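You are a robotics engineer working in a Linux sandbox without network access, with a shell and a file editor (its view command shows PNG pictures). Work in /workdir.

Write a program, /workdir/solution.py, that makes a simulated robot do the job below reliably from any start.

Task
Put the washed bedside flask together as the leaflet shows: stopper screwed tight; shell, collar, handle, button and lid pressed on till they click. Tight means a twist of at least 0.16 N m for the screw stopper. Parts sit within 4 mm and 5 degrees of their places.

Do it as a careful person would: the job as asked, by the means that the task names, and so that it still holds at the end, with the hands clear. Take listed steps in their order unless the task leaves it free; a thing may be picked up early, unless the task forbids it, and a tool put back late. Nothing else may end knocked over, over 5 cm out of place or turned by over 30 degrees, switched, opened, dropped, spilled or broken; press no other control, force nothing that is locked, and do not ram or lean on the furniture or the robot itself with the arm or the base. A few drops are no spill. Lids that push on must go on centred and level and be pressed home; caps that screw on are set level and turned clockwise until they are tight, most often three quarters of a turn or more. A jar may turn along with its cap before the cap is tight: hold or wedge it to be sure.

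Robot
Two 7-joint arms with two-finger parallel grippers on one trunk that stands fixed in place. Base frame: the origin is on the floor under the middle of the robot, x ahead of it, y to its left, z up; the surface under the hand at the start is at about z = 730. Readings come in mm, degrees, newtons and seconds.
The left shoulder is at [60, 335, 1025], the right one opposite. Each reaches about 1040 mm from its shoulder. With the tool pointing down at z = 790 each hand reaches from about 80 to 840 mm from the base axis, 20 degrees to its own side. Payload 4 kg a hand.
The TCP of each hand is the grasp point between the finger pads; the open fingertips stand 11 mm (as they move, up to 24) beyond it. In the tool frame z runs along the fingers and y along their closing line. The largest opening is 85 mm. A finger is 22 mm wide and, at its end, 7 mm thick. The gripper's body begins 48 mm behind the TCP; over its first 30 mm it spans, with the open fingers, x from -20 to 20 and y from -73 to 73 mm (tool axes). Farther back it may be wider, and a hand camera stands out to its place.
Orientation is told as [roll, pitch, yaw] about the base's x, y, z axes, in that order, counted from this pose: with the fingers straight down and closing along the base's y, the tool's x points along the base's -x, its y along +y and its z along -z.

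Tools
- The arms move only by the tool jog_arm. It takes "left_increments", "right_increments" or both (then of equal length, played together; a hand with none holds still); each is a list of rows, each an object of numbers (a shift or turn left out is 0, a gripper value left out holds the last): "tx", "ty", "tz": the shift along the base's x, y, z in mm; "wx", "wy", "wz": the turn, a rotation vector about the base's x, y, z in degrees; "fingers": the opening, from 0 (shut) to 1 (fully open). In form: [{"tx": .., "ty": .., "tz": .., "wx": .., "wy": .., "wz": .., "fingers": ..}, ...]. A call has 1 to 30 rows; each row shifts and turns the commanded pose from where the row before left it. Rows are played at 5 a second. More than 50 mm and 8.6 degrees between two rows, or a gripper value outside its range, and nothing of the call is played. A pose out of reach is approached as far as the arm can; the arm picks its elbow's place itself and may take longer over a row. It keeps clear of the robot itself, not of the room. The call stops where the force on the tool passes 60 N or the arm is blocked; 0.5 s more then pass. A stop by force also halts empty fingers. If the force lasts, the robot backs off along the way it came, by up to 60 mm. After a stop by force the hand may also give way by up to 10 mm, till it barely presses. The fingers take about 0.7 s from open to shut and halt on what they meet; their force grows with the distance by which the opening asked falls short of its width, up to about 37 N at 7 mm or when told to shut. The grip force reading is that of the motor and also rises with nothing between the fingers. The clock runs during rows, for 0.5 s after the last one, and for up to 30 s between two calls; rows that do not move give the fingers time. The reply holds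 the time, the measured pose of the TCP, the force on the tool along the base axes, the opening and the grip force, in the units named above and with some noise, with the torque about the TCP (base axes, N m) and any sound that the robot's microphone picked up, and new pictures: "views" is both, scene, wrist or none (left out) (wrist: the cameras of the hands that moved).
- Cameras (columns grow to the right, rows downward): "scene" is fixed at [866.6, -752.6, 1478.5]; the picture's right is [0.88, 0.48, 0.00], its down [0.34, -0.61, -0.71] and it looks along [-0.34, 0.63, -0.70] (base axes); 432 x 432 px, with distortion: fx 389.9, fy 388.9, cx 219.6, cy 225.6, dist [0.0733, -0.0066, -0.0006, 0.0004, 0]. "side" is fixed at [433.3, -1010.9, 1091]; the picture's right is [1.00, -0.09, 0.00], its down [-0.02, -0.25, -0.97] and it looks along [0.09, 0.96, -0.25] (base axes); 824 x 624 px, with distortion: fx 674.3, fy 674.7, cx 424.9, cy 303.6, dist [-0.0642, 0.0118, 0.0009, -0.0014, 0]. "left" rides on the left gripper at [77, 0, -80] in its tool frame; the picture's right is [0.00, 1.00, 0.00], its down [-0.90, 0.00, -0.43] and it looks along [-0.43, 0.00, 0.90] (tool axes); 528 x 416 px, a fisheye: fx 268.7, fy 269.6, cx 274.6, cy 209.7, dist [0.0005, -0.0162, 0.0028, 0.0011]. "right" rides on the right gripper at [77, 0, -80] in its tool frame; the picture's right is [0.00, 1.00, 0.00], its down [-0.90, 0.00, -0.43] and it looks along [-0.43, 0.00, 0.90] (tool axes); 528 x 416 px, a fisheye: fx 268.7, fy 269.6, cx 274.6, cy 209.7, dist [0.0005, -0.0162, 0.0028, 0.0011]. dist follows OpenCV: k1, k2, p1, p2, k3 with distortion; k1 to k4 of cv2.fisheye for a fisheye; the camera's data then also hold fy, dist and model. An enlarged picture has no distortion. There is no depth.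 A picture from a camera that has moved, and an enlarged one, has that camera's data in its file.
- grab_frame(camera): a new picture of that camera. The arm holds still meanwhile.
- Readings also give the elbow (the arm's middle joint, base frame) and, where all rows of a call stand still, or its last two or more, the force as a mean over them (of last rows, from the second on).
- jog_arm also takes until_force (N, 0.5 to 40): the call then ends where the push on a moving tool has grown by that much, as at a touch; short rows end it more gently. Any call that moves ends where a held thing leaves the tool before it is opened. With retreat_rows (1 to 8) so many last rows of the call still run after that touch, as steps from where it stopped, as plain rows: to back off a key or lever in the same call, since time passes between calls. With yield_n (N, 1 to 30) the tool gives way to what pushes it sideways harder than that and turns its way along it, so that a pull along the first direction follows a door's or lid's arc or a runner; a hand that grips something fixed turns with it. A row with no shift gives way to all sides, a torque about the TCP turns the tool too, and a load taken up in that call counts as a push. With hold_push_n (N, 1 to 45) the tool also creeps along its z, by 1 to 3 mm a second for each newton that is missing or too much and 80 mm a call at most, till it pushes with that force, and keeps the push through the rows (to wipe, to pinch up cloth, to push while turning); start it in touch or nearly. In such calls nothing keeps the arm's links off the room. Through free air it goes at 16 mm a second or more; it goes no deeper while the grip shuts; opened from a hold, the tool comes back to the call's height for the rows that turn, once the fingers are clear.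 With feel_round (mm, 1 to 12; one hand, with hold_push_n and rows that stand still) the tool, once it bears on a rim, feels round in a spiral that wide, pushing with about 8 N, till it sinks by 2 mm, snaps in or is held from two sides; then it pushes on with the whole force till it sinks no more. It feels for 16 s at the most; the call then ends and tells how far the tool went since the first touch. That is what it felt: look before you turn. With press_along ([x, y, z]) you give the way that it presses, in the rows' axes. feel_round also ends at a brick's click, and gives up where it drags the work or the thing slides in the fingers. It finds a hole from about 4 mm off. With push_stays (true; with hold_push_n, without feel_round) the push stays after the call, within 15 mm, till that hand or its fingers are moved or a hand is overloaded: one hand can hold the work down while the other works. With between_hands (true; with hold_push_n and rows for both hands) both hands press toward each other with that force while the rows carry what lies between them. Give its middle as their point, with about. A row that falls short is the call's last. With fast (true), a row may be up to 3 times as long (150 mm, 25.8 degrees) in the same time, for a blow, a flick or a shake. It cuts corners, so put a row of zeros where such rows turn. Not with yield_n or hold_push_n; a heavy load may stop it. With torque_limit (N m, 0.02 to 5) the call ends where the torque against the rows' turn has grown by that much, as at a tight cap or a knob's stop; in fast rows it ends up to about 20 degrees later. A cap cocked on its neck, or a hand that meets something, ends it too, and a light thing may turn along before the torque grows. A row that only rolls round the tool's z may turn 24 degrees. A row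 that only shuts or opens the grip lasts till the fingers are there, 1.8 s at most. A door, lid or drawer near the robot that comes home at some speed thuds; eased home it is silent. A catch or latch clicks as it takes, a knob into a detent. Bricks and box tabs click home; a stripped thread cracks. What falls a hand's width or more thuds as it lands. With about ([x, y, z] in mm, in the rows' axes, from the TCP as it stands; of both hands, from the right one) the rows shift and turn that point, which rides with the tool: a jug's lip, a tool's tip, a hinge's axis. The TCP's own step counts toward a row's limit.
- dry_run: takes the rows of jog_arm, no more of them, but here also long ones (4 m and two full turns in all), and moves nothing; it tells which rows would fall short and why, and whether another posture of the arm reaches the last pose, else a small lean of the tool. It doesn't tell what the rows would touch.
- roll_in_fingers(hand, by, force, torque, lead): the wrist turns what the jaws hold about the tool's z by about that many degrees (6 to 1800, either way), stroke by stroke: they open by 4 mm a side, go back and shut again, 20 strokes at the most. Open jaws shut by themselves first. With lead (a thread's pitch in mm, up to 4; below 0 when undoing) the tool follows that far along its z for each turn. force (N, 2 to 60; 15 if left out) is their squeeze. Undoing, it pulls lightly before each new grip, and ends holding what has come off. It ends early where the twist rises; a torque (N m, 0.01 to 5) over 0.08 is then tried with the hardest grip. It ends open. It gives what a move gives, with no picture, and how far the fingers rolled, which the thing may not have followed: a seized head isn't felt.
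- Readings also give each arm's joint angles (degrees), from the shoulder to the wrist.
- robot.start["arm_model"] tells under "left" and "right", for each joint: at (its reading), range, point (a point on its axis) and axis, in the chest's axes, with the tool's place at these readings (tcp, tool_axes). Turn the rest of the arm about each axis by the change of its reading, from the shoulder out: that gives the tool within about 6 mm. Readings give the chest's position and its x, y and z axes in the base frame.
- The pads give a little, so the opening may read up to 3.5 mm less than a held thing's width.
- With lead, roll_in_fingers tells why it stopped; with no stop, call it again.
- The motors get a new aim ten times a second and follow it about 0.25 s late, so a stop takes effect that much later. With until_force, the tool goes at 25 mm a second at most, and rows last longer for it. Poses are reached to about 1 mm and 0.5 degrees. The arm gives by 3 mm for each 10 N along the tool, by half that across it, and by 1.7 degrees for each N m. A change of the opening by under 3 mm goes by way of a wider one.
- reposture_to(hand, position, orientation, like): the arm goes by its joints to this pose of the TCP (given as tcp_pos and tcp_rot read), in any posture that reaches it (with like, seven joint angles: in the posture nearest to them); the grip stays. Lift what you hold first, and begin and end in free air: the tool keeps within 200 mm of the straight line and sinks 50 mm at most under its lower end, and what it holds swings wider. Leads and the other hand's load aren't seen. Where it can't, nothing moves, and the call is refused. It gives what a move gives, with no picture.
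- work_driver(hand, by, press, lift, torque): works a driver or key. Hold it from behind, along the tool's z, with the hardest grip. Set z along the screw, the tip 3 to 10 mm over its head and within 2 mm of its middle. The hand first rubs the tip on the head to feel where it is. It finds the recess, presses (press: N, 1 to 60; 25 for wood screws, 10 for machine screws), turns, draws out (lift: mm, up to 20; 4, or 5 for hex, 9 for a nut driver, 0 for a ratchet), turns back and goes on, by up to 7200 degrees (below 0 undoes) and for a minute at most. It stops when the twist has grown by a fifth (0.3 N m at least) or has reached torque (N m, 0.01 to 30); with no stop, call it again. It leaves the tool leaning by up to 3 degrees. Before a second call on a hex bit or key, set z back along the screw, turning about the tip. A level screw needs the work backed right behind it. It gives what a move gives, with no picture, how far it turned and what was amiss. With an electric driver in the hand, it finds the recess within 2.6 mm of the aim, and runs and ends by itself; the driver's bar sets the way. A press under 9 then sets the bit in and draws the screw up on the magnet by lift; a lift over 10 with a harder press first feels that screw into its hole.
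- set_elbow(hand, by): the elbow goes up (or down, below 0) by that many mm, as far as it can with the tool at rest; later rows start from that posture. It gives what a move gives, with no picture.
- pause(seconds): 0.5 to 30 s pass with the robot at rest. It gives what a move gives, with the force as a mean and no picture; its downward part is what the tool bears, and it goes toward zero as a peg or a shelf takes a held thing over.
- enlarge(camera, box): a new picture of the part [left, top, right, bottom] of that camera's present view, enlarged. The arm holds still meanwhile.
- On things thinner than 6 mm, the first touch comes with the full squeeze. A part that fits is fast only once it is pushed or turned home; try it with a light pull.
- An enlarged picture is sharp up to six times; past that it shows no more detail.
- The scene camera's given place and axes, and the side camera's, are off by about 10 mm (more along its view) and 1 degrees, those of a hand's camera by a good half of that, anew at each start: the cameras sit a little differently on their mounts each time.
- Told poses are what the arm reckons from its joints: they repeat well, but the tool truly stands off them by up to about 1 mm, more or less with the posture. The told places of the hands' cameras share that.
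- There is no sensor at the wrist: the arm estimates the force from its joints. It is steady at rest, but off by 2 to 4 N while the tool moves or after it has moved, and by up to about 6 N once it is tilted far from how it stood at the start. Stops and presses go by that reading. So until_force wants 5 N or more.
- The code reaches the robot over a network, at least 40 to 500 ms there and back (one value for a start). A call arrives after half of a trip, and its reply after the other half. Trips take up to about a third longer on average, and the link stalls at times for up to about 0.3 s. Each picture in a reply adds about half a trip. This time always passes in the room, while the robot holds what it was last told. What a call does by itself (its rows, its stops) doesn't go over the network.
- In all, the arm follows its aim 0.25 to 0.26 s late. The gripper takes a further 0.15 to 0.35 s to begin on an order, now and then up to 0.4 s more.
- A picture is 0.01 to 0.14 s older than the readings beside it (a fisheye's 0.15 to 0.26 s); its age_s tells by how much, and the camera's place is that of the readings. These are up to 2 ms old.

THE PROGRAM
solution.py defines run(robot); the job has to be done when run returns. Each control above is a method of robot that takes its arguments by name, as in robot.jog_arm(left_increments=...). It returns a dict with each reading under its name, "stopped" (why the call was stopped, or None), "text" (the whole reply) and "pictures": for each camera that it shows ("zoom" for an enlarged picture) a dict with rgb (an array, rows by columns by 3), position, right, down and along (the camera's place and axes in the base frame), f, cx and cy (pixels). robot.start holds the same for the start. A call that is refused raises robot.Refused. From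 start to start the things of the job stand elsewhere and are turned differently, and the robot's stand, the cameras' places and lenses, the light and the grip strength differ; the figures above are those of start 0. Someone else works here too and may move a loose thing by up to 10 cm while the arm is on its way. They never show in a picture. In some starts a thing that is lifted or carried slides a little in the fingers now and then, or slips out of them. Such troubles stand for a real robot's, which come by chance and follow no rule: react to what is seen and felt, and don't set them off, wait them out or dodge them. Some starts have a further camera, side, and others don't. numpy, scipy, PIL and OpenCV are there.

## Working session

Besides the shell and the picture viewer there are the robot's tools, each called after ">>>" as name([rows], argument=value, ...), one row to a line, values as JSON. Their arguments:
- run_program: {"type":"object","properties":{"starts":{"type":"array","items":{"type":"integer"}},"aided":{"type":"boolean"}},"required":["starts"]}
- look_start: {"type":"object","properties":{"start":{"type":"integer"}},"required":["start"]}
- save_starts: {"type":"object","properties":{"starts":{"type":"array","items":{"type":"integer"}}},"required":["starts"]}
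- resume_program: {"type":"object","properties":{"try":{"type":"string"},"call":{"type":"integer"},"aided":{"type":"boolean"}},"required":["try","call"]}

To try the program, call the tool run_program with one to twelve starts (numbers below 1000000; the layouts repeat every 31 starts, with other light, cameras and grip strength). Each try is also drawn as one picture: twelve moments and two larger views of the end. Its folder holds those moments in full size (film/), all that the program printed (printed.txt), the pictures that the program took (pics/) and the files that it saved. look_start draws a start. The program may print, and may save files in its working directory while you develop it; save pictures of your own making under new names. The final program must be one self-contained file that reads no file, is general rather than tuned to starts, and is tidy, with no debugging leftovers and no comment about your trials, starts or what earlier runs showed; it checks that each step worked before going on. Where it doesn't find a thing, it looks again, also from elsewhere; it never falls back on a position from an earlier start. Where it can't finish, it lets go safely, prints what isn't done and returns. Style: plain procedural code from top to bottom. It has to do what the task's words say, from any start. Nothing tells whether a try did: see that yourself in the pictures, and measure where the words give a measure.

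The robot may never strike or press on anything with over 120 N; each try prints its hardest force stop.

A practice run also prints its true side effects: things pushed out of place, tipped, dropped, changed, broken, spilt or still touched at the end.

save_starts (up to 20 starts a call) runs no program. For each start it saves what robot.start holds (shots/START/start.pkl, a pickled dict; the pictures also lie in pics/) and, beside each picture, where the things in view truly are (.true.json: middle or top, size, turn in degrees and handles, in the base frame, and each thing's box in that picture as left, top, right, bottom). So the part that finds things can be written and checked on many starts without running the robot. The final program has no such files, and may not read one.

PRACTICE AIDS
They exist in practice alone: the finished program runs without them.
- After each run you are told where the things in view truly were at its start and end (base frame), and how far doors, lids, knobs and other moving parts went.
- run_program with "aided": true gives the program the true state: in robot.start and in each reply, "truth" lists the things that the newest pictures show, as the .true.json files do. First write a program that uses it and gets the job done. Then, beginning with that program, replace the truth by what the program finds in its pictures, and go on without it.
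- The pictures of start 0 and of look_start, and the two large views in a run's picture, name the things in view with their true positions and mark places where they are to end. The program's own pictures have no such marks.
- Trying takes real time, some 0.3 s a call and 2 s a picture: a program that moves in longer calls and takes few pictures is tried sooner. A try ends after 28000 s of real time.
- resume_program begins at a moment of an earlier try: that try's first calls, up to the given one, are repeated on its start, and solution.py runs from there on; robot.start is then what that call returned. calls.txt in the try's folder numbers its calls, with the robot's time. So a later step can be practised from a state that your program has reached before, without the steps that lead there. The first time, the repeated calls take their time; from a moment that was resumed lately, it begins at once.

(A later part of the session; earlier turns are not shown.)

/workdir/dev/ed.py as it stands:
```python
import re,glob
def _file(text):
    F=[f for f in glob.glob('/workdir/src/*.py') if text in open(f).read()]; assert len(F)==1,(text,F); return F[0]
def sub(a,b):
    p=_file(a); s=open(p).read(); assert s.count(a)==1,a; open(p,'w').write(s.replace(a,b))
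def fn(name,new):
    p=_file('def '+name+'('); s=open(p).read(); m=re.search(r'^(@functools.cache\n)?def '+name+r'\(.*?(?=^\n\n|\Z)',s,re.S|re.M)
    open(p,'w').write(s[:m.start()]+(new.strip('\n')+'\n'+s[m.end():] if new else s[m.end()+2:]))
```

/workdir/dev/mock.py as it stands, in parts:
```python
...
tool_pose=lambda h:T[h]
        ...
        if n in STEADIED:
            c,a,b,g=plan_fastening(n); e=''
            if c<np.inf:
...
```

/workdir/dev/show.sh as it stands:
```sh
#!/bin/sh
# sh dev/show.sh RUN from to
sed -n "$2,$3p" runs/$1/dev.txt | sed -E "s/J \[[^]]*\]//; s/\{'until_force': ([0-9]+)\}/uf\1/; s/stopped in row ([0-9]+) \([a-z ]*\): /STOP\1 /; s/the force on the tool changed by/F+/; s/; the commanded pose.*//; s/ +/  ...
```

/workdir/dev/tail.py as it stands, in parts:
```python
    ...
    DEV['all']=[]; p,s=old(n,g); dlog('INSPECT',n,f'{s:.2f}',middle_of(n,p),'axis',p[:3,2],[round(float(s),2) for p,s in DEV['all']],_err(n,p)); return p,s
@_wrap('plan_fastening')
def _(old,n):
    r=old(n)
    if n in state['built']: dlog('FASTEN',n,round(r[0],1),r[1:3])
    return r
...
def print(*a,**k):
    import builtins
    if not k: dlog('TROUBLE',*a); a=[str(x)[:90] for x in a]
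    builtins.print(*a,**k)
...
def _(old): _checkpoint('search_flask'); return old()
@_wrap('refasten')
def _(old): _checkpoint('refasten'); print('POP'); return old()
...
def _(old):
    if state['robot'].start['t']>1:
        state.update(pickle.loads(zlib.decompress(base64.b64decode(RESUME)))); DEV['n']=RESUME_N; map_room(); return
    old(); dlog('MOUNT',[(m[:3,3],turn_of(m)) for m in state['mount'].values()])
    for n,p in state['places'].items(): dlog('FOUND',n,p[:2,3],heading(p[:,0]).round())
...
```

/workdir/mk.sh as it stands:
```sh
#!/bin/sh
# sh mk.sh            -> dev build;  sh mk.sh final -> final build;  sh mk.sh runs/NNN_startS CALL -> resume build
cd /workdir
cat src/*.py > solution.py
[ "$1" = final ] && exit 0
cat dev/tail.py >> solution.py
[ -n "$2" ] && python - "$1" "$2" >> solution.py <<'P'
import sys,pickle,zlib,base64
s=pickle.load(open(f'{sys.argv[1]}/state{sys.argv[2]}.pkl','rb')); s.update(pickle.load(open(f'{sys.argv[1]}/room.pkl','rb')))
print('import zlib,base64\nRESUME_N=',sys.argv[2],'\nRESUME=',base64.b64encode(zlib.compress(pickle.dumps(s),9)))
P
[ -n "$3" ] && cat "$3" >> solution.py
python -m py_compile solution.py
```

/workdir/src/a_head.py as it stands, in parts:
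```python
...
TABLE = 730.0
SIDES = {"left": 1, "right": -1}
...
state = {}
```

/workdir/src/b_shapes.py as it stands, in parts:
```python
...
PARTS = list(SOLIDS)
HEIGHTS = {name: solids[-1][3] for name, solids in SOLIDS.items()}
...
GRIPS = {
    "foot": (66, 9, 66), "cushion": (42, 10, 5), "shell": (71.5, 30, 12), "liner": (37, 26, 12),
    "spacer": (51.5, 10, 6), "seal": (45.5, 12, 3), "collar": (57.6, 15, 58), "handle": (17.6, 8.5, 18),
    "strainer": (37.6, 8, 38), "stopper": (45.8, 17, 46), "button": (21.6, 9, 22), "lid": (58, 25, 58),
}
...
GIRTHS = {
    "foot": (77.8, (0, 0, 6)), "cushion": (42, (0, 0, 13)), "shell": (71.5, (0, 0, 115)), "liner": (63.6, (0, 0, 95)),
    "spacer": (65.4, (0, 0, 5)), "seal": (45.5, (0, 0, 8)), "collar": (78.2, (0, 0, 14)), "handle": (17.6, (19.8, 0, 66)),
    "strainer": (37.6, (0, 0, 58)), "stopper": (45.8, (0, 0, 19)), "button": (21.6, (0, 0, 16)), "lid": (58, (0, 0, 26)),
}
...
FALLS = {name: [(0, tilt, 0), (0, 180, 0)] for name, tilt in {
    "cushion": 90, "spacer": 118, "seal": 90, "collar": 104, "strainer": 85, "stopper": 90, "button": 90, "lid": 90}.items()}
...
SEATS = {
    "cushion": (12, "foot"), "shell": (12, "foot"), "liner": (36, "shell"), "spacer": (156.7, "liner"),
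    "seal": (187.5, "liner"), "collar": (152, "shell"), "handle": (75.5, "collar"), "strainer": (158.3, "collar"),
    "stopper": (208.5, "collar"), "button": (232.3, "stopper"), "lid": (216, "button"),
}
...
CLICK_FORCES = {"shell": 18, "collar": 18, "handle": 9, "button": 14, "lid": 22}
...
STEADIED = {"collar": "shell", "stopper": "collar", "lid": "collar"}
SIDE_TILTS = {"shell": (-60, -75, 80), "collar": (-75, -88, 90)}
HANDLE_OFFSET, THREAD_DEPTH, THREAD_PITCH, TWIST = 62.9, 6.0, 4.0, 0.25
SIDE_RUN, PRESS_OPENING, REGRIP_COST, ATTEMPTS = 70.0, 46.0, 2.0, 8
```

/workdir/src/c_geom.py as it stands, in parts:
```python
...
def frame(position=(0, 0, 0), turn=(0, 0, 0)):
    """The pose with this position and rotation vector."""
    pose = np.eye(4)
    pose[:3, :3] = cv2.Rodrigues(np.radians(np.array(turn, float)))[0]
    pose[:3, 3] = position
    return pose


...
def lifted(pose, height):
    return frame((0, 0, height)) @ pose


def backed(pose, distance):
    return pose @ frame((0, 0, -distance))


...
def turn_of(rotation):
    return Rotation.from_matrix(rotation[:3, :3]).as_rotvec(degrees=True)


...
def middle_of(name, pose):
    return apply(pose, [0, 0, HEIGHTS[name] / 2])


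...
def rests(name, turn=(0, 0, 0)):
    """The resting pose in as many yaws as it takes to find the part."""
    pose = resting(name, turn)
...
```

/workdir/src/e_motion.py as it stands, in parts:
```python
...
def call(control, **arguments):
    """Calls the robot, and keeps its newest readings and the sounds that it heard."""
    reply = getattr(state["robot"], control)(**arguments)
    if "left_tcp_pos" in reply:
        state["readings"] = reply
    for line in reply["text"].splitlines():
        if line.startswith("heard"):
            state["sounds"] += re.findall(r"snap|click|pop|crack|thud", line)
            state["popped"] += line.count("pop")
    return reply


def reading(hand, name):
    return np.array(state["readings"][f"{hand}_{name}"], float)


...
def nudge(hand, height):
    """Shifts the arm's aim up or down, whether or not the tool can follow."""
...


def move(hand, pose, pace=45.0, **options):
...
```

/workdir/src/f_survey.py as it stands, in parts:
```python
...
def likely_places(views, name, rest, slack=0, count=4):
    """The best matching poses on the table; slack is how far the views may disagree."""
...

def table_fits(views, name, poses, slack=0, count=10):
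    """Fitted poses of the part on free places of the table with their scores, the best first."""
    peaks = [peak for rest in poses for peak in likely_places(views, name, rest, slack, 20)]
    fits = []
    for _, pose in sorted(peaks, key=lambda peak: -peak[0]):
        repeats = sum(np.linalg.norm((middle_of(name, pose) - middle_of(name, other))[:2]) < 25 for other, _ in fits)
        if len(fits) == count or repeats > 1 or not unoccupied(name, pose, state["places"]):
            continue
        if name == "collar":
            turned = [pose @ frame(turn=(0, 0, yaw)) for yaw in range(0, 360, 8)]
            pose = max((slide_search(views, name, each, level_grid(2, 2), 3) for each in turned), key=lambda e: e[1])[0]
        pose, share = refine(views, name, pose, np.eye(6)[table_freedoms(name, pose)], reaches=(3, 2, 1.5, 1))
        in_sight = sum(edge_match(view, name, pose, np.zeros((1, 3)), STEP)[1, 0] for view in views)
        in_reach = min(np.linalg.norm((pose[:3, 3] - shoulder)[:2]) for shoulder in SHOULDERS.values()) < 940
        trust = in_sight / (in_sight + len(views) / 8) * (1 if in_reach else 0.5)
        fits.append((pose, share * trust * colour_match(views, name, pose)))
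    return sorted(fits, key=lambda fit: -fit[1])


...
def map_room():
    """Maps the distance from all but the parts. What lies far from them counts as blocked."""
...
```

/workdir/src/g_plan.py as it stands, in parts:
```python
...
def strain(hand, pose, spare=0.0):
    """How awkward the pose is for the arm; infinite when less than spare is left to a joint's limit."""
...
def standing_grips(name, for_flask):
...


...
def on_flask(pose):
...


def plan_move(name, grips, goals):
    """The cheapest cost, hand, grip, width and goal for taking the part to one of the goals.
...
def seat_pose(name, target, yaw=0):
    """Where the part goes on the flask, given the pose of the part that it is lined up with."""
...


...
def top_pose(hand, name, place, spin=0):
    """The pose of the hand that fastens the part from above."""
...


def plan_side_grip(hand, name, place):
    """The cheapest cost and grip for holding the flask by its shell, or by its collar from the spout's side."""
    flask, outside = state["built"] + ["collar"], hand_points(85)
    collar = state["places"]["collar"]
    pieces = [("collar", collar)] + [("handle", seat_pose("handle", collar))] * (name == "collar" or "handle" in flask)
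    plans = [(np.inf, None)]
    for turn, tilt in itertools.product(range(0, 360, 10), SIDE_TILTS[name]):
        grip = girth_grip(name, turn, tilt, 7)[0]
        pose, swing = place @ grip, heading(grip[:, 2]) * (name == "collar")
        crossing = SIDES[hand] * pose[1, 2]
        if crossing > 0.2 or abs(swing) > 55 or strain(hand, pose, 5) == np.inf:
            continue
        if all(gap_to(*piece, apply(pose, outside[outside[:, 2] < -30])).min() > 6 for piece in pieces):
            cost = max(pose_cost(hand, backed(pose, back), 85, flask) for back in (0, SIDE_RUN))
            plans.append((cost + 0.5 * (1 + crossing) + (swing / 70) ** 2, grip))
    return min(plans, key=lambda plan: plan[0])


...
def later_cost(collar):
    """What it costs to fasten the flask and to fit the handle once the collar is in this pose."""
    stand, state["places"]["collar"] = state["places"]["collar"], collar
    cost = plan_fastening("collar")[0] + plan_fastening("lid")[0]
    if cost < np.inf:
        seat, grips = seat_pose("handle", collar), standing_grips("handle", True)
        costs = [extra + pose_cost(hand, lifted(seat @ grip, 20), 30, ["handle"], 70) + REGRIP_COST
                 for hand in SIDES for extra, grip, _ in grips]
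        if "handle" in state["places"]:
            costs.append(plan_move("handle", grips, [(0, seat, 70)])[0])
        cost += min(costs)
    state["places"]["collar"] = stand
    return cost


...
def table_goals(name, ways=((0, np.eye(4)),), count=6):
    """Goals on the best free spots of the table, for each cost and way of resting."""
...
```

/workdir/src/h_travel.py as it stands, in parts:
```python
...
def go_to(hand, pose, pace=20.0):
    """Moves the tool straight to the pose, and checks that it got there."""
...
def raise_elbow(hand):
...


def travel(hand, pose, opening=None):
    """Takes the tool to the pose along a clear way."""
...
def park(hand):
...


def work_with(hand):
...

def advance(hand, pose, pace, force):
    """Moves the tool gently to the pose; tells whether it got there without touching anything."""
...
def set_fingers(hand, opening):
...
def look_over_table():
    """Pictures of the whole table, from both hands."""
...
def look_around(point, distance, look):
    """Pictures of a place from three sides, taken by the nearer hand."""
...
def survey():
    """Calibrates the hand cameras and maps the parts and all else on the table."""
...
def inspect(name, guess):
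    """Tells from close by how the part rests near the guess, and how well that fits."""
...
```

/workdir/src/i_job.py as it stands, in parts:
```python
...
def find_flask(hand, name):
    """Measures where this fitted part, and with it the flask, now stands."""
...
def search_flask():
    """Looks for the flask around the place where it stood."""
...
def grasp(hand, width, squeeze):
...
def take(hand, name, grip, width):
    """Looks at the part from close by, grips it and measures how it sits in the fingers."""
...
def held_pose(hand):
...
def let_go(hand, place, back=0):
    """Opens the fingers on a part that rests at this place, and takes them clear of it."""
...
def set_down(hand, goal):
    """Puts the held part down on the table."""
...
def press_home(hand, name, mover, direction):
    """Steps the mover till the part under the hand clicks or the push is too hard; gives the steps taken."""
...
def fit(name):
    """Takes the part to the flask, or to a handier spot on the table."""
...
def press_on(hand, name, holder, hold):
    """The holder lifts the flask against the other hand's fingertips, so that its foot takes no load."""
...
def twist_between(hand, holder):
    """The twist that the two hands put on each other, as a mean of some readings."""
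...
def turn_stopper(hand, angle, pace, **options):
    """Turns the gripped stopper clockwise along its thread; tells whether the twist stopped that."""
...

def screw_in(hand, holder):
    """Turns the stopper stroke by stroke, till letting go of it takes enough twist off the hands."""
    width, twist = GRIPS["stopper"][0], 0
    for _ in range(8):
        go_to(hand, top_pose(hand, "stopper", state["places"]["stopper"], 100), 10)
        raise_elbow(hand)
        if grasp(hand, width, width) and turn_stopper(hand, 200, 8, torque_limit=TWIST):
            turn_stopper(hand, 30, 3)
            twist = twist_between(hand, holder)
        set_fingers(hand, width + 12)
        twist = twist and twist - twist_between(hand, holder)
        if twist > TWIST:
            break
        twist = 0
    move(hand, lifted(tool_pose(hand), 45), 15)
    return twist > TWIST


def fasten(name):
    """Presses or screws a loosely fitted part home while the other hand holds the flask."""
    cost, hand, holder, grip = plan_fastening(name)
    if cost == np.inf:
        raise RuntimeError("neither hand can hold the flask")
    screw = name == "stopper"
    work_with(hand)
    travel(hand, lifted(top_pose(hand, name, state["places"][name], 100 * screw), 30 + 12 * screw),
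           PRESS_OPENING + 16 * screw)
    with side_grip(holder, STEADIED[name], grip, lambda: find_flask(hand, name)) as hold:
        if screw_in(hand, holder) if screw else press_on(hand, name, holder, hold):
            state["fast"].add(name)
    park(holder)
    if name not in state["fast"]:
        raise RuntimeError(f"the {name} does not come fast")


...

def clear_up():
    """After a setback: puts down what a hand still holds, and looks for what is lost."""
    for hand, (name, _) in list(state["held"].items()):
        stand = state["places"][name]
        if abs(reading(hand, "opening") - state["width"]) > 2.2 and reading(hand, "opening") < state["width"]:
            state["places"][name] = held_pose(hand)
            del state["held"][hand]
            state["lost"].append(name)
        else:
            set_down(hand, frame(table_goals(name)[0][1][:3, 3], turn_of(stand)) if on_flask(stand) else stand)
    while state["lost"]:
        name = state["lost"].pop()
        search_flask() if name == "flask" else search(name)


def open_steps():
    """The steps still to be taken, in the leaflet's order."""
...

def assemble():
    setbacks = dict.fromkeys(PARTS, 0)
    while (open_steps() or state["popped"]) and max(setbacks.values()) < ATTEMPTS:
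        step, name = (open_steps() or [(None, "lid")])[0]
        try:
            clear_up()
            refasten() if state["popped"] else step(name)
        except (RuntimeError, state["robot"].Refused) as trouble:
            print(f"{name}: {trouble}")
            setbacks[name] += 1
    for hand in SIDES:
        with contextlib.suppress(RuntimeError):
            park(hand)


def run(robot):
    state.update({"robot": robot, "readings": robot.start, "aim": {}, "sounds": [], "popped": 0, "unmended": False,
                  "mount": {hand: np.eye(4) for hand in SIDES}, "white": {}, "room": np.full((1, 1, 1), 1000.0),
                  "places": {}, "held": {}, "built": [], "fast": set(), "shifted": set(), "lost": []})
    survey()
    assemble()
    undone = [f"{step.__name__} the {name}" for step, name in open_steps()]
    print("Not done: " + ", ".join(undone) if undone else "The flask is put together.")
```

```bash
cd /workdir; n=$(grep -n "left the tool" runs/025_start1/dev.txt | head -1 | cut -d: -f1); sh dev/show.sh 025_start1 $((n-1)) $((n+80)) 210 | grep -v "set l\|set r" | cut -c1-200 | awk '/ jog /{print substr($0,1,110); next}{print}'
```

```text
[80 157s] SIGHT shell ok 0.55 [375.1 -39. 730. ] moved [-0.4 0.4 0. ] err [-0.9 0. 0. ] dyaw -0.0 tilt 0 z [730.0, 880.0]
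[81 160s] jog l 17 [375.1, -39.0, 1049.8] [0.5, 0.0, -135.1] F [-0.6, -0.5, -3.2] Tz -0.04 op 59.5 0.0 STOP7 t
[81 160s] TROUBLE shell: STOP7 the held thing left the tool
[81 160s] ===== search shell
[82 161s] jog l 6 [359.8, -21.7, 999.7] [5.2, 0.8, -150.0] F [-1.3, -1.3, -2.7] Tz 0.13 op 85.2 0.0 
[84 164s] jog l 13 [360.9, -21.1, 999.5] [0.3, 5.2, 130.1] F [-1.8, -0.8, -1.4] Tz 0.05 op 85.2 0.1 
[86 168s] jog l 14 [360.4, -21.6, 998.9] [-4.9, 0.7, 50.0] F [-1.4, -0.4, -1.0] Tz 0.11 op 85.2 0.1 
[87 168s] FITS shell [(753, 136, 0.0, 0.55), (923, 254, 0.0, 0.49), (791, 163, 0.0, 0.48), (754, 135, 0.0, 0.48)]
[88 187s] jog l 13 [737.0, 140.5, 955.1] [-4.8, 1.0, 83.8] F [-1.8, -1.7, -2.3] Tz 0.08 op 85.2 0.0 
[90 190s] jog l 15 [691.2, 153.5, 944.5] [0.3, 19.9, 163.8] F [0.5, -1.5, -2.3] Tz 0.02 op 85.2 0.0 
[92 194s] jog l 14 [690.9, 153.7, 944.5] [19.9, 3.4, -115.5] F [-1.8, -1.0, -0.4] Tz 0.02 op 85.2 0.0 
[93 194s] INSPECT shell 0.27 [771. 132. 768.8] axis [-0.6 0.8 0. ] [0.1, 0.23, 0.27] err [386. 181. -36.2] dyaw 0.0 tilt 0 z [730.0, 880.0]
[93 194s] INSPECT shell 0.00 [922.9 253.7 765.8] axis [-0.6 0.8 0. ] [] err [537.9 302.7 -39.2] dyaw 0.0 tilt 0 z [730.0, 880.0]
[94 196s] jog l 6 [645.5, 196.9, 978.8] [34.4, 5.9, -111.7] F [0.7, -0.3, -4.0] Tz 0.08 op 85.2 0.0 
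[96 200s] jog l 15 [704.6, 183.4, 1009.9] [0.0, 19.8, 167.0] F [-1.6, -1.8, -1.7] Tz 0.01 op 85.2 0.0 
[98 204s] jog l 14 [728.1, 177.7, 944.3] [-19.6, 3.6, 86.2] F [-2.3, -1.2, -1.8] Tz 0.01 op 85.2 0.0 
[99 204s] INSPECT shell 0.18 [805.2 174.5 767.4] axis [-0.6 0.8 0. ] [0.08, 0.16, 0.19] err [420.2 223.5 -37.6] dyaw 0.0 tilt 0 z [730.0, 880.0]
[100 208s] jog l 16 [459.8, 60.2, 1120.2] [0.0, 0.2, 0.5] F [-0.3, -1.8, -1.5] Tz 0.06 op 85.2 0.1 
[103 213s] jog l 13 [599.8, 140.3, 1089.6] [0.1, 20.2, 65.1] F [-1.6, 0.0, -1.9] Tz 0.11 op 85.2 0.0 
[105 215s] jog l 9 [479.9, -30.3, 1110.4] [0.2, 14.8, 103.8] F [-1.2, -0.4, -3.3] Tz 0.17 op 85.2 0.1 
[107 219s] jog l 15 [619.9, 120.0, 1090.2] [0.1, 20.0, -175.9] F [-0.6, -1.4, -1.0] Tz 0.13 op 85.2 0.1 
[109 223s] jog l 16 [559.8, 329.7, 1109.9] [0.0, 0.3, -90.5] F [-3.0, -2.2, -1.8] Tz -0.02 op 85.2 0.0 
[111 225s] jog l 7 [449.5, 449.5, 1059.8] [-0.1, -0.2, -73.3] F [-0.7, -1.2, -2.1] Tz 0.1 op 85.2 0.1 
[112 227s] jog r 7 [559.6, -329.7, 1109.8] [0.1, 0.2, 90.7] F [-0.1, 1.1, 0.3] Tz 0.11 op 85.2 0.0 
[114 231s] jog r 16 [619.9, -120.1, 1090.5] [0.2, 19.9, 176.1] F [-0.1, 0.9, 0.0] Tz -0.05 op 85.2 0.0 
[116 234s] jog r 15 [479.7, 29.4, 1110.2] [0.2, 15.1, -104.0] F [-0.3, 1.3, 0.9] Tz -0.03 op 85.2 0.1 
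[118 237s] jog r 9 [599.5, -140.4, 1089.8] [0.1, 20.3, -65.4] F [-0.4, 1.0, 0.2] Tz 0.03 op 85.2 0.2 
[120 240s] jog r 13 [460.0, -59.9, 1120.1] [0.3, -0.1, -0.3] F [-1.1, 0.1, 0.0] Tz 0.13 op 85.2 0.0 
[121 240s] FITS shell [(382, -49, 1.0, 0.45), (136, 344, 0.0, 0.25), (775, 457, 0.0, 0.21), (775, 460, 0.0, 0.18)]
[122 273s] jog r 12 [450.3, -449.8, 1060.1] [0.1, 0.0, -66.5] F [-0.9, 1.2, 0.8] Tz 0.17 op 85.2 0.0 
[123 277s] jog l 15 [371.3, -36.9, 994.0] [4.9, 0.7, -149.9] F [-1.3, -0.5, -0.4] Tz 0.04 op 85.2 0.2 
[125 280s] jog l 14 [372.2, -37.3, 994.2] [-0.1, 4.8, 130.0] F [0.3, 0.3, -2.2] Tz 0.04 op 85.2 0.1 
[127 284s] jog l 14 [372.3, -36.4, 994.3] [-4.8, 0.9, 50.1] F [-1.3, -2.3, -1.1] Tz 0.11 op 85.2 0.0 
[128 284s] INSPECT shell 0.65 [385. -48.8 805. ] axis [0. 0. 1.] [0.65, 0.12, 0.14] err [0. 0.2 0. ] dyaw -0.0 tilt 0 z [730.0, 880.0]
[128 284s] ===== shell
[128 284s] PLAN shell 0.0 left tilt 0.0 goal [564.4 37.2 742. ] 15.0
[129 289s] jog l 7 [385.2, -48.7, 921.1] [-0.2, 0.2, 44.9] F [0.6, -0.5, -0.9] Tz 0.13 op 85.2 0.1 
[130 289s] SIGHT shell ok 0.86 [385.3 -48.3 730. ] moved [0.3 0.5 0. ] err [0.3 0.7 0. ] dyaw -0.0 tilt 0 z [730.0, 880.0]
[131 290s] jog l 3 [384.9, -48.4, 904.1] [-0.1, -0.2, 45.0] F [-2.6, -0.6, -1.3] Tz 0.13 op 85.2 0.1 
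[132 292s] jog l 8 uf10 [385.0, -48.5, 865.7] [-0.1, -0.2, 44.9] F [-0.5, -0.3, -0.2] Tz 0.22 op 85.2 0.0 
[133 294s] jog l 3 [385.1, -48.6, 866.0] [-0.1, -0.2, 44.9] F [0.8, -1.2, -1.3] Tz 0.07 op 69.9 37.0 
[134 294s] SIGHT shell ok 0.69 [385. -47.7 730. ] moved [-0.3 0.7 0. ] err [0. 1.3 0. ] dyaw -0.0 tilt 0 z [730.0, 880.0]
[135 298s] jog l 19 [594.9, 88.4, 928.1] [0.0, 0.1, 59.9] F [-0.4, -0.8, -2.9] Tz 0.15 op 69.9 36.9 
[136 298s] GRIP shell firm [0.68, 0.61, 0.31, 0.68, 0.57] d [0. 0. 0.] -0.1 err [-0.6 0.9 0.1] dyaw -0.0 tilt 0 z [792.0, 942.0]
[137 298s] SIGHT foot ok 0.85 [563.8 36.8 730. ] moved [-0.6 -0.4 0. ] err [-1.2 -0.2 0.5] dyaw 0.0 tilt 0 z [730.0, 753.0]
[138 300s] jog l 4 [564.1, 35.9, 929.0] [0.0, 0.0, 59.9] F [-1.3, -0.3, -3.0] Tz 0.06 op 69.9 36.8 
[139 302s] jog l 4 [564.0, 35.7, 907.5] [0.0, 0.1, 59.9] F [-1.4, -1.3, -2.1] Tz 0.06 op 69.9 37.3 
[140 306s] jog l 18 uf6 [564.3, 36.6, 880.5] [-0.2, -0.3, 59.9] F [-2.2, -1.5, -1.0] Tz 0.06 op 69.9 37.0 
[141 307s] jog l 2 uf6 [564.1, 36.3, 879.3] [-0.4, -0.4, 59.9] F [-0.9, -1.8, 0.4] Tz 0.09 op 69.9 36.4 
[142 308s] jog l 1 [564.1, 36.2, 879.1] [-0.4, -0.4, 59.9] F [-1.4, -1.9, 2.2] Tz 0.09 op 69.9 36.8 
[143 308s] jog l 1 [564.3, 36.0, 878.3] [-0.2, -0.3, 59.9] F [-0.6, -2.1, 2.5] Tz 0.14 op 69.9 37.4 heard: sna
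[144 309s] jog l 1 [564.3, 36.0, 878.3] [-0.2, -0.3, 59.9] F [-1.0, -2.5, 1.3] Tz 0.15 op 69.9 36.8 
[145 311s] jog l 3 [564.2, 36.0, 878.4] [-0.2, -0.3, 59.9] F [-1.1, -2.3, -0.1] Tz 0.05 op 82.8 0.0 
[146 313s] jog l 6 [564.1, 36.5, 933.0] [-0.2, -0.3, 59.9] F [-0.1, -0.6, -1.5] Tz -0.21 op 82.8 0.1 
[146 313s] ===== liner
[146 313s] PLAN liner 0.7 right tilt 10.0 goal [563.8 36.8 766. ] -30.0
[147 316s] jog l 13 [450.0, 450.0, 1059.6] [0.0, 0.2, 107.1] F [-1.1, -2.3, -1.0] Tz 0.1 op 82.8 0.1 
[148 319s] jog r 10 [479.8, -189.2, 941.8] [-0.2, 9.9, -75.0] F [-1.1, 0.3, 1.5] Tz 0.04 op 53.2 0.1 
[149 319s] SIGHT liner ok 0.74 [ 479.4 -188.4 730. ] moved [ 0.3 -0. 0. ] err [-0.6 -0.4 0.3] dyaw -0.0 tilt 0 z [730.0, 893.0]
[150 320s] jog r 3 [479.6, -189.4, 925.3] [-0.2, 9.9, -75.0] F [-0.6, 1.1, 2.2] Tz 0.11 op 53.2 0.1 
[151 322s] jog r 7 uf10 [479.5, -190.1, 890.8] [-0.2, 9.9, -75.0] F [0.3, -0.4, 1.0] Tz 0.12 op 53.2 0.1 
[152 324s] jog r 3 [479.6, -190.1, 890.9] [-0.2, 9.9, -75.0] F [0.3, -0.3, 1.1] Tz 0.13 op 37.2 36.9 
[153 324s] SIGHT liner ok 0.52 [ 478.4 -188.7 730. ] moved [-0.7 -0.2 0. ] err [-0.6 -0.7 -0.7] dyaw -0.0 tilt 0 z [730.0, 893.0]
[154 328s] jog r 15 [548.7, -21.2, 1079.4] [-0.1, 10.0, -105.1] F [0.1, -0.5, -0.9] Tz -0.07 op 37.2 37.1 
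[155 328s] GRIP liner firm [0.7, 0.38, 0.63, 0.7, 0.61] d [-0. 0. 0.] 0.1 err [-1. -0.4 -0.2] dyaw -0.0 tilt 0 z [918.0, 1082.0]
[156 328s] SIGHT shell ok 0.76 [564. 35.8 742. ] moved [ 0.2 -1. 0. ] err [-1. -0.2 0. ] dyaw -0.0 tilt 0 z [742.0, 892.0]
[157 329s] jog r 3 [564.1, 34.0, 1079.6] [-0.1, 9.9, -105.1] F [-0.1, 0.3, -0.8] Tz -0.14 op 37.2 37.0 
[158 331s] jog r 4 [563.9, 34.2, 1059.2] [0.4, 9.9, -105.0] F [-0.7, 1.5, 0.0] Tz -0.13 op 37.2 37.1 
[159 337s] jog r 30 uf6 [563.5, 34.6, 1014.4] [0.3, 9.8, -105.0] F [-1.2, 0.6, -0.7] Tz -0.02 op 37.2 36.6 
[160 344s] jog r 30 uf6 [563.5, 34.4, 969.3] [0.4, 9.8, -105.0] F [-0.4, 0.5, -0.8] Tz -0.08 op 37.2 36.3 
[161 350s] jog r 27 uf6 [563.3, 34.7, 929.7] [0.4, 9.8, -105.0] F [-0.3, 1.2, -0.5] Tz 0.04 op 37.2 36.8 
[162 351s] jog r 4 uf6 [563.6, 34.7, 927.1] [0.4, 9.9, -105.0] F [-0.5, 1.6, 1.1] Tz 0.09 op 37.2 36.6 
[163 353s] jog r 3 [563.5, 34.6, 925.8] [-0.1, 10.0, -105.1] F [-0.4, 1.9, 1.9] Tz 0.14 op 50.1 0.0 
[164 354s] jog r 6 [563.3, 34.2, 977.6] [-0.1, 10.0, -105.1] F [-0.7, 0.8, 1.2] Tz -0.03 op 49.7 0.0 
[165 354s] SIGHT liner ok 0.75 [565.4 36.1 766. ] moved [1.4 0.3 0. ] err [-0.6 -0.9 0.3] dyaw -0.0 tilt 0 z [766.0, 929.0]
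[165 354s] ===== spacer
[165 354s] PLAN spacer 0.9 right tilt 0.0 goal [564. 35.8 886.7] 15.0
[166 360s] jog r 20 [604.1, -176.9, 795.0] [-0.1, 0.0, -179.9] F [-1.7, 0.3, 1.7] Tz 0.02 op 67.6 0.1 
[167 360s] SIGHT spacer ok 0.61 [ 603.9 -176.6 730. ] moved [-0.2 -0.1 0. ] err [-1.1 0.4 -0.2] dyaw -0.0 tilt 0 z [730.0, 750.0]
[168 361s] jog r 3 [604.0, -176.1, 778.0] [-0.1, -0.1, -179.9] F [-0.6, 1.2, 1.1] Tz 0.09 op 67.6 0.1 
[169 362s] jog r 4 uf10 [603.7, -176.3, 759.9] [-0.1, -0.1, -179.9] F [-1.6, -0.1, 0.7] Tz 0.07 op 67.6 0.0 
```

```bash
cd /workdir && export OPENBLAS_NUM_THREADS=1 && cat > /tmp/e.py <<'E'
exec(open('/workdir/dev/ed.py').read())
fn('search','''
def possible_places(name, last):
    """Poses near which a lost part may be: under its last place, around there, and anywhere on the table."""
    poses = [rest for turn in [(0, 0, 0), *FALLS[name]] for rest in rests(name, turn)]
    below = None if last is None else np.array([*middle_of(name, last)[:2], TABLE])
    if last is not None:
        over_flask = state["built"] and np.linalg.norm(below - state["places"]["foot"][:3, 3]) < 45
        yield seat_pose(name, state["places"][SEATS[name][1]]) if over_flask else frame(below)
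        views = look_around(below, 260 + 0.7 * HEIGHTS[name], wide_view)
        yield from [pose for pose, score in table_fits(views, name, poses, count=24, near=below)[:3] if score > 0.15]
    yield from [pose for pose, score in table_fits(look_over_table(), name, poses, count=24)[:4] if score > 0.12]


def search(name):
    """Looks for a part that is not where it was."""
    last, fits = state["places"].pop(name, None), []
    for guess in possible_places(name, last):
        if all(np.linalg.norm(middle_of(name, guess) - middle_of(name, pose)) > 12 for pose, _ in fits):
            fits.append(inspect(name, guess))
        if fits[-1][1] > 0.5:
            break
    pose, share = max(fits, key=lambda fit: fit[1], default=(None, 0))
    if share < 0.3:
        raise RuntimeError(f"the {name} is nowhere to be seen")
    state["places"][name] = pose
    map_room()
''')
sub('''def table_fits(views, name, poses, slack=0, count=10):
    """Fitted poses of the part on free places of the table with their scores, the best first."""
    peaks = [peak for rest in poses for peak in likely_places(views, name, rest, slack, 20)]
''','''def table_fits(views, name, poses, slack=0, count=10, near=None):
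    """Fitted poses of the part on free places of the table with their scores, the best first."""
    peaks = [(score, pose) for rest in poses if views for score, pose in likely_places(views, name, rest, slack, 20)
             if near is None or np.linalg.norm(middle_of(name, pose) - near) < 260]
''')
fn('plan_fastening','''
def plan_fastening(name, held):
    """The cheapest cost, hand over the named part, hand that holds the flask, and grip on the held part."""
    seat, plans = seat_pose(name, state["places"]["shell"]), []
    for hand, holder in itertools.permutations(SIDES):
        cost, grip = plan_side_grip(holder, held, state["places"][held])
        plans.append((cost + strain(hand, lifted(top_pose(hand, name, seat), 30), 3), hand, holder, grip))
    return min(plans, key=lambda plan: plan[0])
''')
sub('plan_fastening("collar")[0] + plan_fastening("lid")[0]','plan_fastening("collar", "shell")[0] + plan_fastening("lid", "collar")[0]')
fn('side_grip','''
def steadied(name, held):
    """Meanwhile one hand is over the named part, and the other holds the flask by its shell or collar."""
    cost, hand, holder, grip = plan_fastening(name, held)
    if cost == np.inf:
        raise RuntimeError("neither hand can hold the flask")
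    screw = name == "stopper"
    work_with(hand)
    travel(hand, lifted(top_pose(hand, name, state["places"][name], 100 * screw), 30 + 12 * screw),
           PRESS_OPENING + 16 * screw)
    travel(holder, backed(state["places"][held] @ grip, SIDE_RUN), 85)
    find_flask(hand, name)
    hold = state["places"][held] @ grip
    try:
        go_to(holder, backed(hold, 45))
        if not (advance(holder, hold, 4, 8) and grasp(holder, GIRTHS[held][0], 85)):
            raise RuntimeError(f"the fingers did not get the {held}")
        find_flask(hand, name)
        yield hand, holder, hold
    finally:
        set_fingers(holder, 85)
        move(holder, backed(hold, SIDE_RUN), 15)
    park(holder)
''')
fn('screw_in','''
def screw_in(hand, holder):
    """Turns the stopper stroke by stroke, till letting go of it takes enough twist off the hands."""
    width, tight = GRIPS["stopper"][0], False
    for _ in range(8):
        go_to(hand, top_pose(hand, "stopper", state["places"]["stopper"], 100), 10)
        raise_elbow(hand)
        resists = grasp(hand, width, width) and turn_stopper(hand, 200, 8, torque_limit=TWIST)
        if resists:
            turn_stopper(hand, 27, 3)
            loaded = twist_between(hand, holder)
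        set_fingers(hand, width + 12)
        tight = resists and loaded - twist_between(hand, holder) > TWIST
        if tight:
            break
    move(hand, lifted(tool_pose(hand), 45), 15)
    return tight
''')
sub("62.9, 6.0, 4.0, 0.25","62.9, 6.0, 4.0, 0.24")
fn('fasten','''
def fasten(name):
    """Presses or screws a loosely fitted part home while the other hand holds the flask."""
    with steadied(name, STEADIED[name]) as (hand, holder, hold):
        if screw_in(hand, holder) if name == "stopper" else press_on(hand, name, holder, hold):
            state["fast"].add(name)
    if name not in state["fast"]:
        raise RuntimeError("it does not come fast")
''')
fn('refasten','''
def press_again(name):
    """Grips a fitted part itself and presses it home; tells whether it clicked."""
    clicks, place = state["clicks"], state["places"][name]
    if name in ("shell", "collar"):
        with steadied([each for each in state["built"] if each != "handle"][-1], name) as (_, holder, _):
            for _ in range(3):
                nudge(holder, -(state["clicks"] == clicks))
    else:
        cost, hand, grip, width, _ = plan_move(name, standing_grips(name, True), [(0, place, 30)])
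        if cost < np.inf:
            work_with(hand)
            take(hand, name, grip, width)
            press_home(hand, name, hand, -1)
            let_go(hand, place)
    return state["clicks"] > clicks


def refasten():
    """A joint has popped open: presses the parts that had clicked, one by one, till all joints are shut."""
    for name in CLICK_FORCES:
        if state["popped"] > 0 and name in state["fast"] and (name != "button" or "lid" not in state["built"]):
            state["popped"] -= press_again(name)
    state["unmended"] += state["popped"]
    state["popped"] = 0
''')
sub('''            state["popped"] += line.count("pop")
''','''            state["clicks"] += line.count("snap")
            state["popped"] += line.count("pop")
''')
fn('clear_up','''
def empty_hands():
    """After a setback: puts down what a hand still holds."""
    for hand, (name, _) in list(state["held"].items()):
        stand = state["places"][name]
        if reading(hand, "opening") < state["width"] - 2.2:
            state["places"][name] = held_pose(hand)
            del state["held"][hand]
            state["lost"].append(name)
        else:
            set_down(hand, frame(table_goals(name)[0][1][:3, 3], turn_of(stand)) if on_flask(stand) else stand)


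def find_lost():
    while state["lost"]:
        name = state["lost"].pop()
        if name == "flask":
            search_flask()
        else:
            search(name)
''')
fn('assemble','''
def assemble():
    troubles, setbacks = (RuntimeError, ValueError, state["robot"].Refused), dict.fromkeys(PARTS, 0)
    while (open_steps() or state["popped"]) and max(setbacks.values()) < ATTEMPTS:
        step, name = (open_steps() or [(None, "lid")])[0]
        try:
            empty_hands()
            find_lost()
            if state["popped"]:
                refasten()
            else:
                step(name)
        except troubles as trouble:
            print(f"{name}: {trouble}")
            setbacks[name] += 1
    with contextlib.suppress(*troubles):
        empty_hands()
    for hand in SIDES:
        with contextlib.suppress(*troubles):
            park(hand)
''')
fn('run','''
def run(robot):
    state.update({"robot": robot, "readings": robot.start, "aim": {}, "sounds": [], "clicks": 0, "popped": 0,
                  "mount": {hand: np.eye(4) for hand in SIDES}, "white": {}, "room": np.full((1, 1, 1), 1000.0),
                  "places": {}, "held": {}, "built": [], "fast": set(), "shifted": set(), "lost": [], "unmended": 0})
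    survey()
    assemble()
    undone = [f"{step.__name__} the {name}" for step, name in open_steps()]
    undone += ["shut a joint that has popped open"] * (state["popped"] + state["unmended"] > 0)
    print("Not done: " + ", ".join(undone) if undone else "The flask is put together.")
''')
s=open('/workdir/dev/tail.py').read()
s=s.replace("""def _(old,n):
    r=old(n)
    if n in state['built']""","""def _(old,n,h):
    r=old(n,h)
    if n in state['built']""")
s=s.replace("state.update(pickle.loads(zlib","state.update(pickle.loads(zlib")
open('/workdir/dev/tail.py','w').write(s)
E
python /tmp/e.py; sed -i 's/plan_fastening(n);/plan_fastening(n,STEADIED[n]);/' dev/mock.py; python dev/mock.py 0 5 11 20; sh mk.sh
```

```text
5 9s stay1.9/0.2 foo>T:l0,0.2 lin:l40,1.6 [l-95,0.0] [l-75,0.0] [l-75,0.0]
11 10s stay0.2/0.0 sea:r20,3.7 [l-110,0.0] [l-110,0.1] but:l50,3.8 [l-110,0.1]
20 10s stay3.8/4.9 col:l0,5.9 [r95,1.4] han>T:r30,1.3 [r100,1.5] lid:r30,3.3 [r100,1.5]
```

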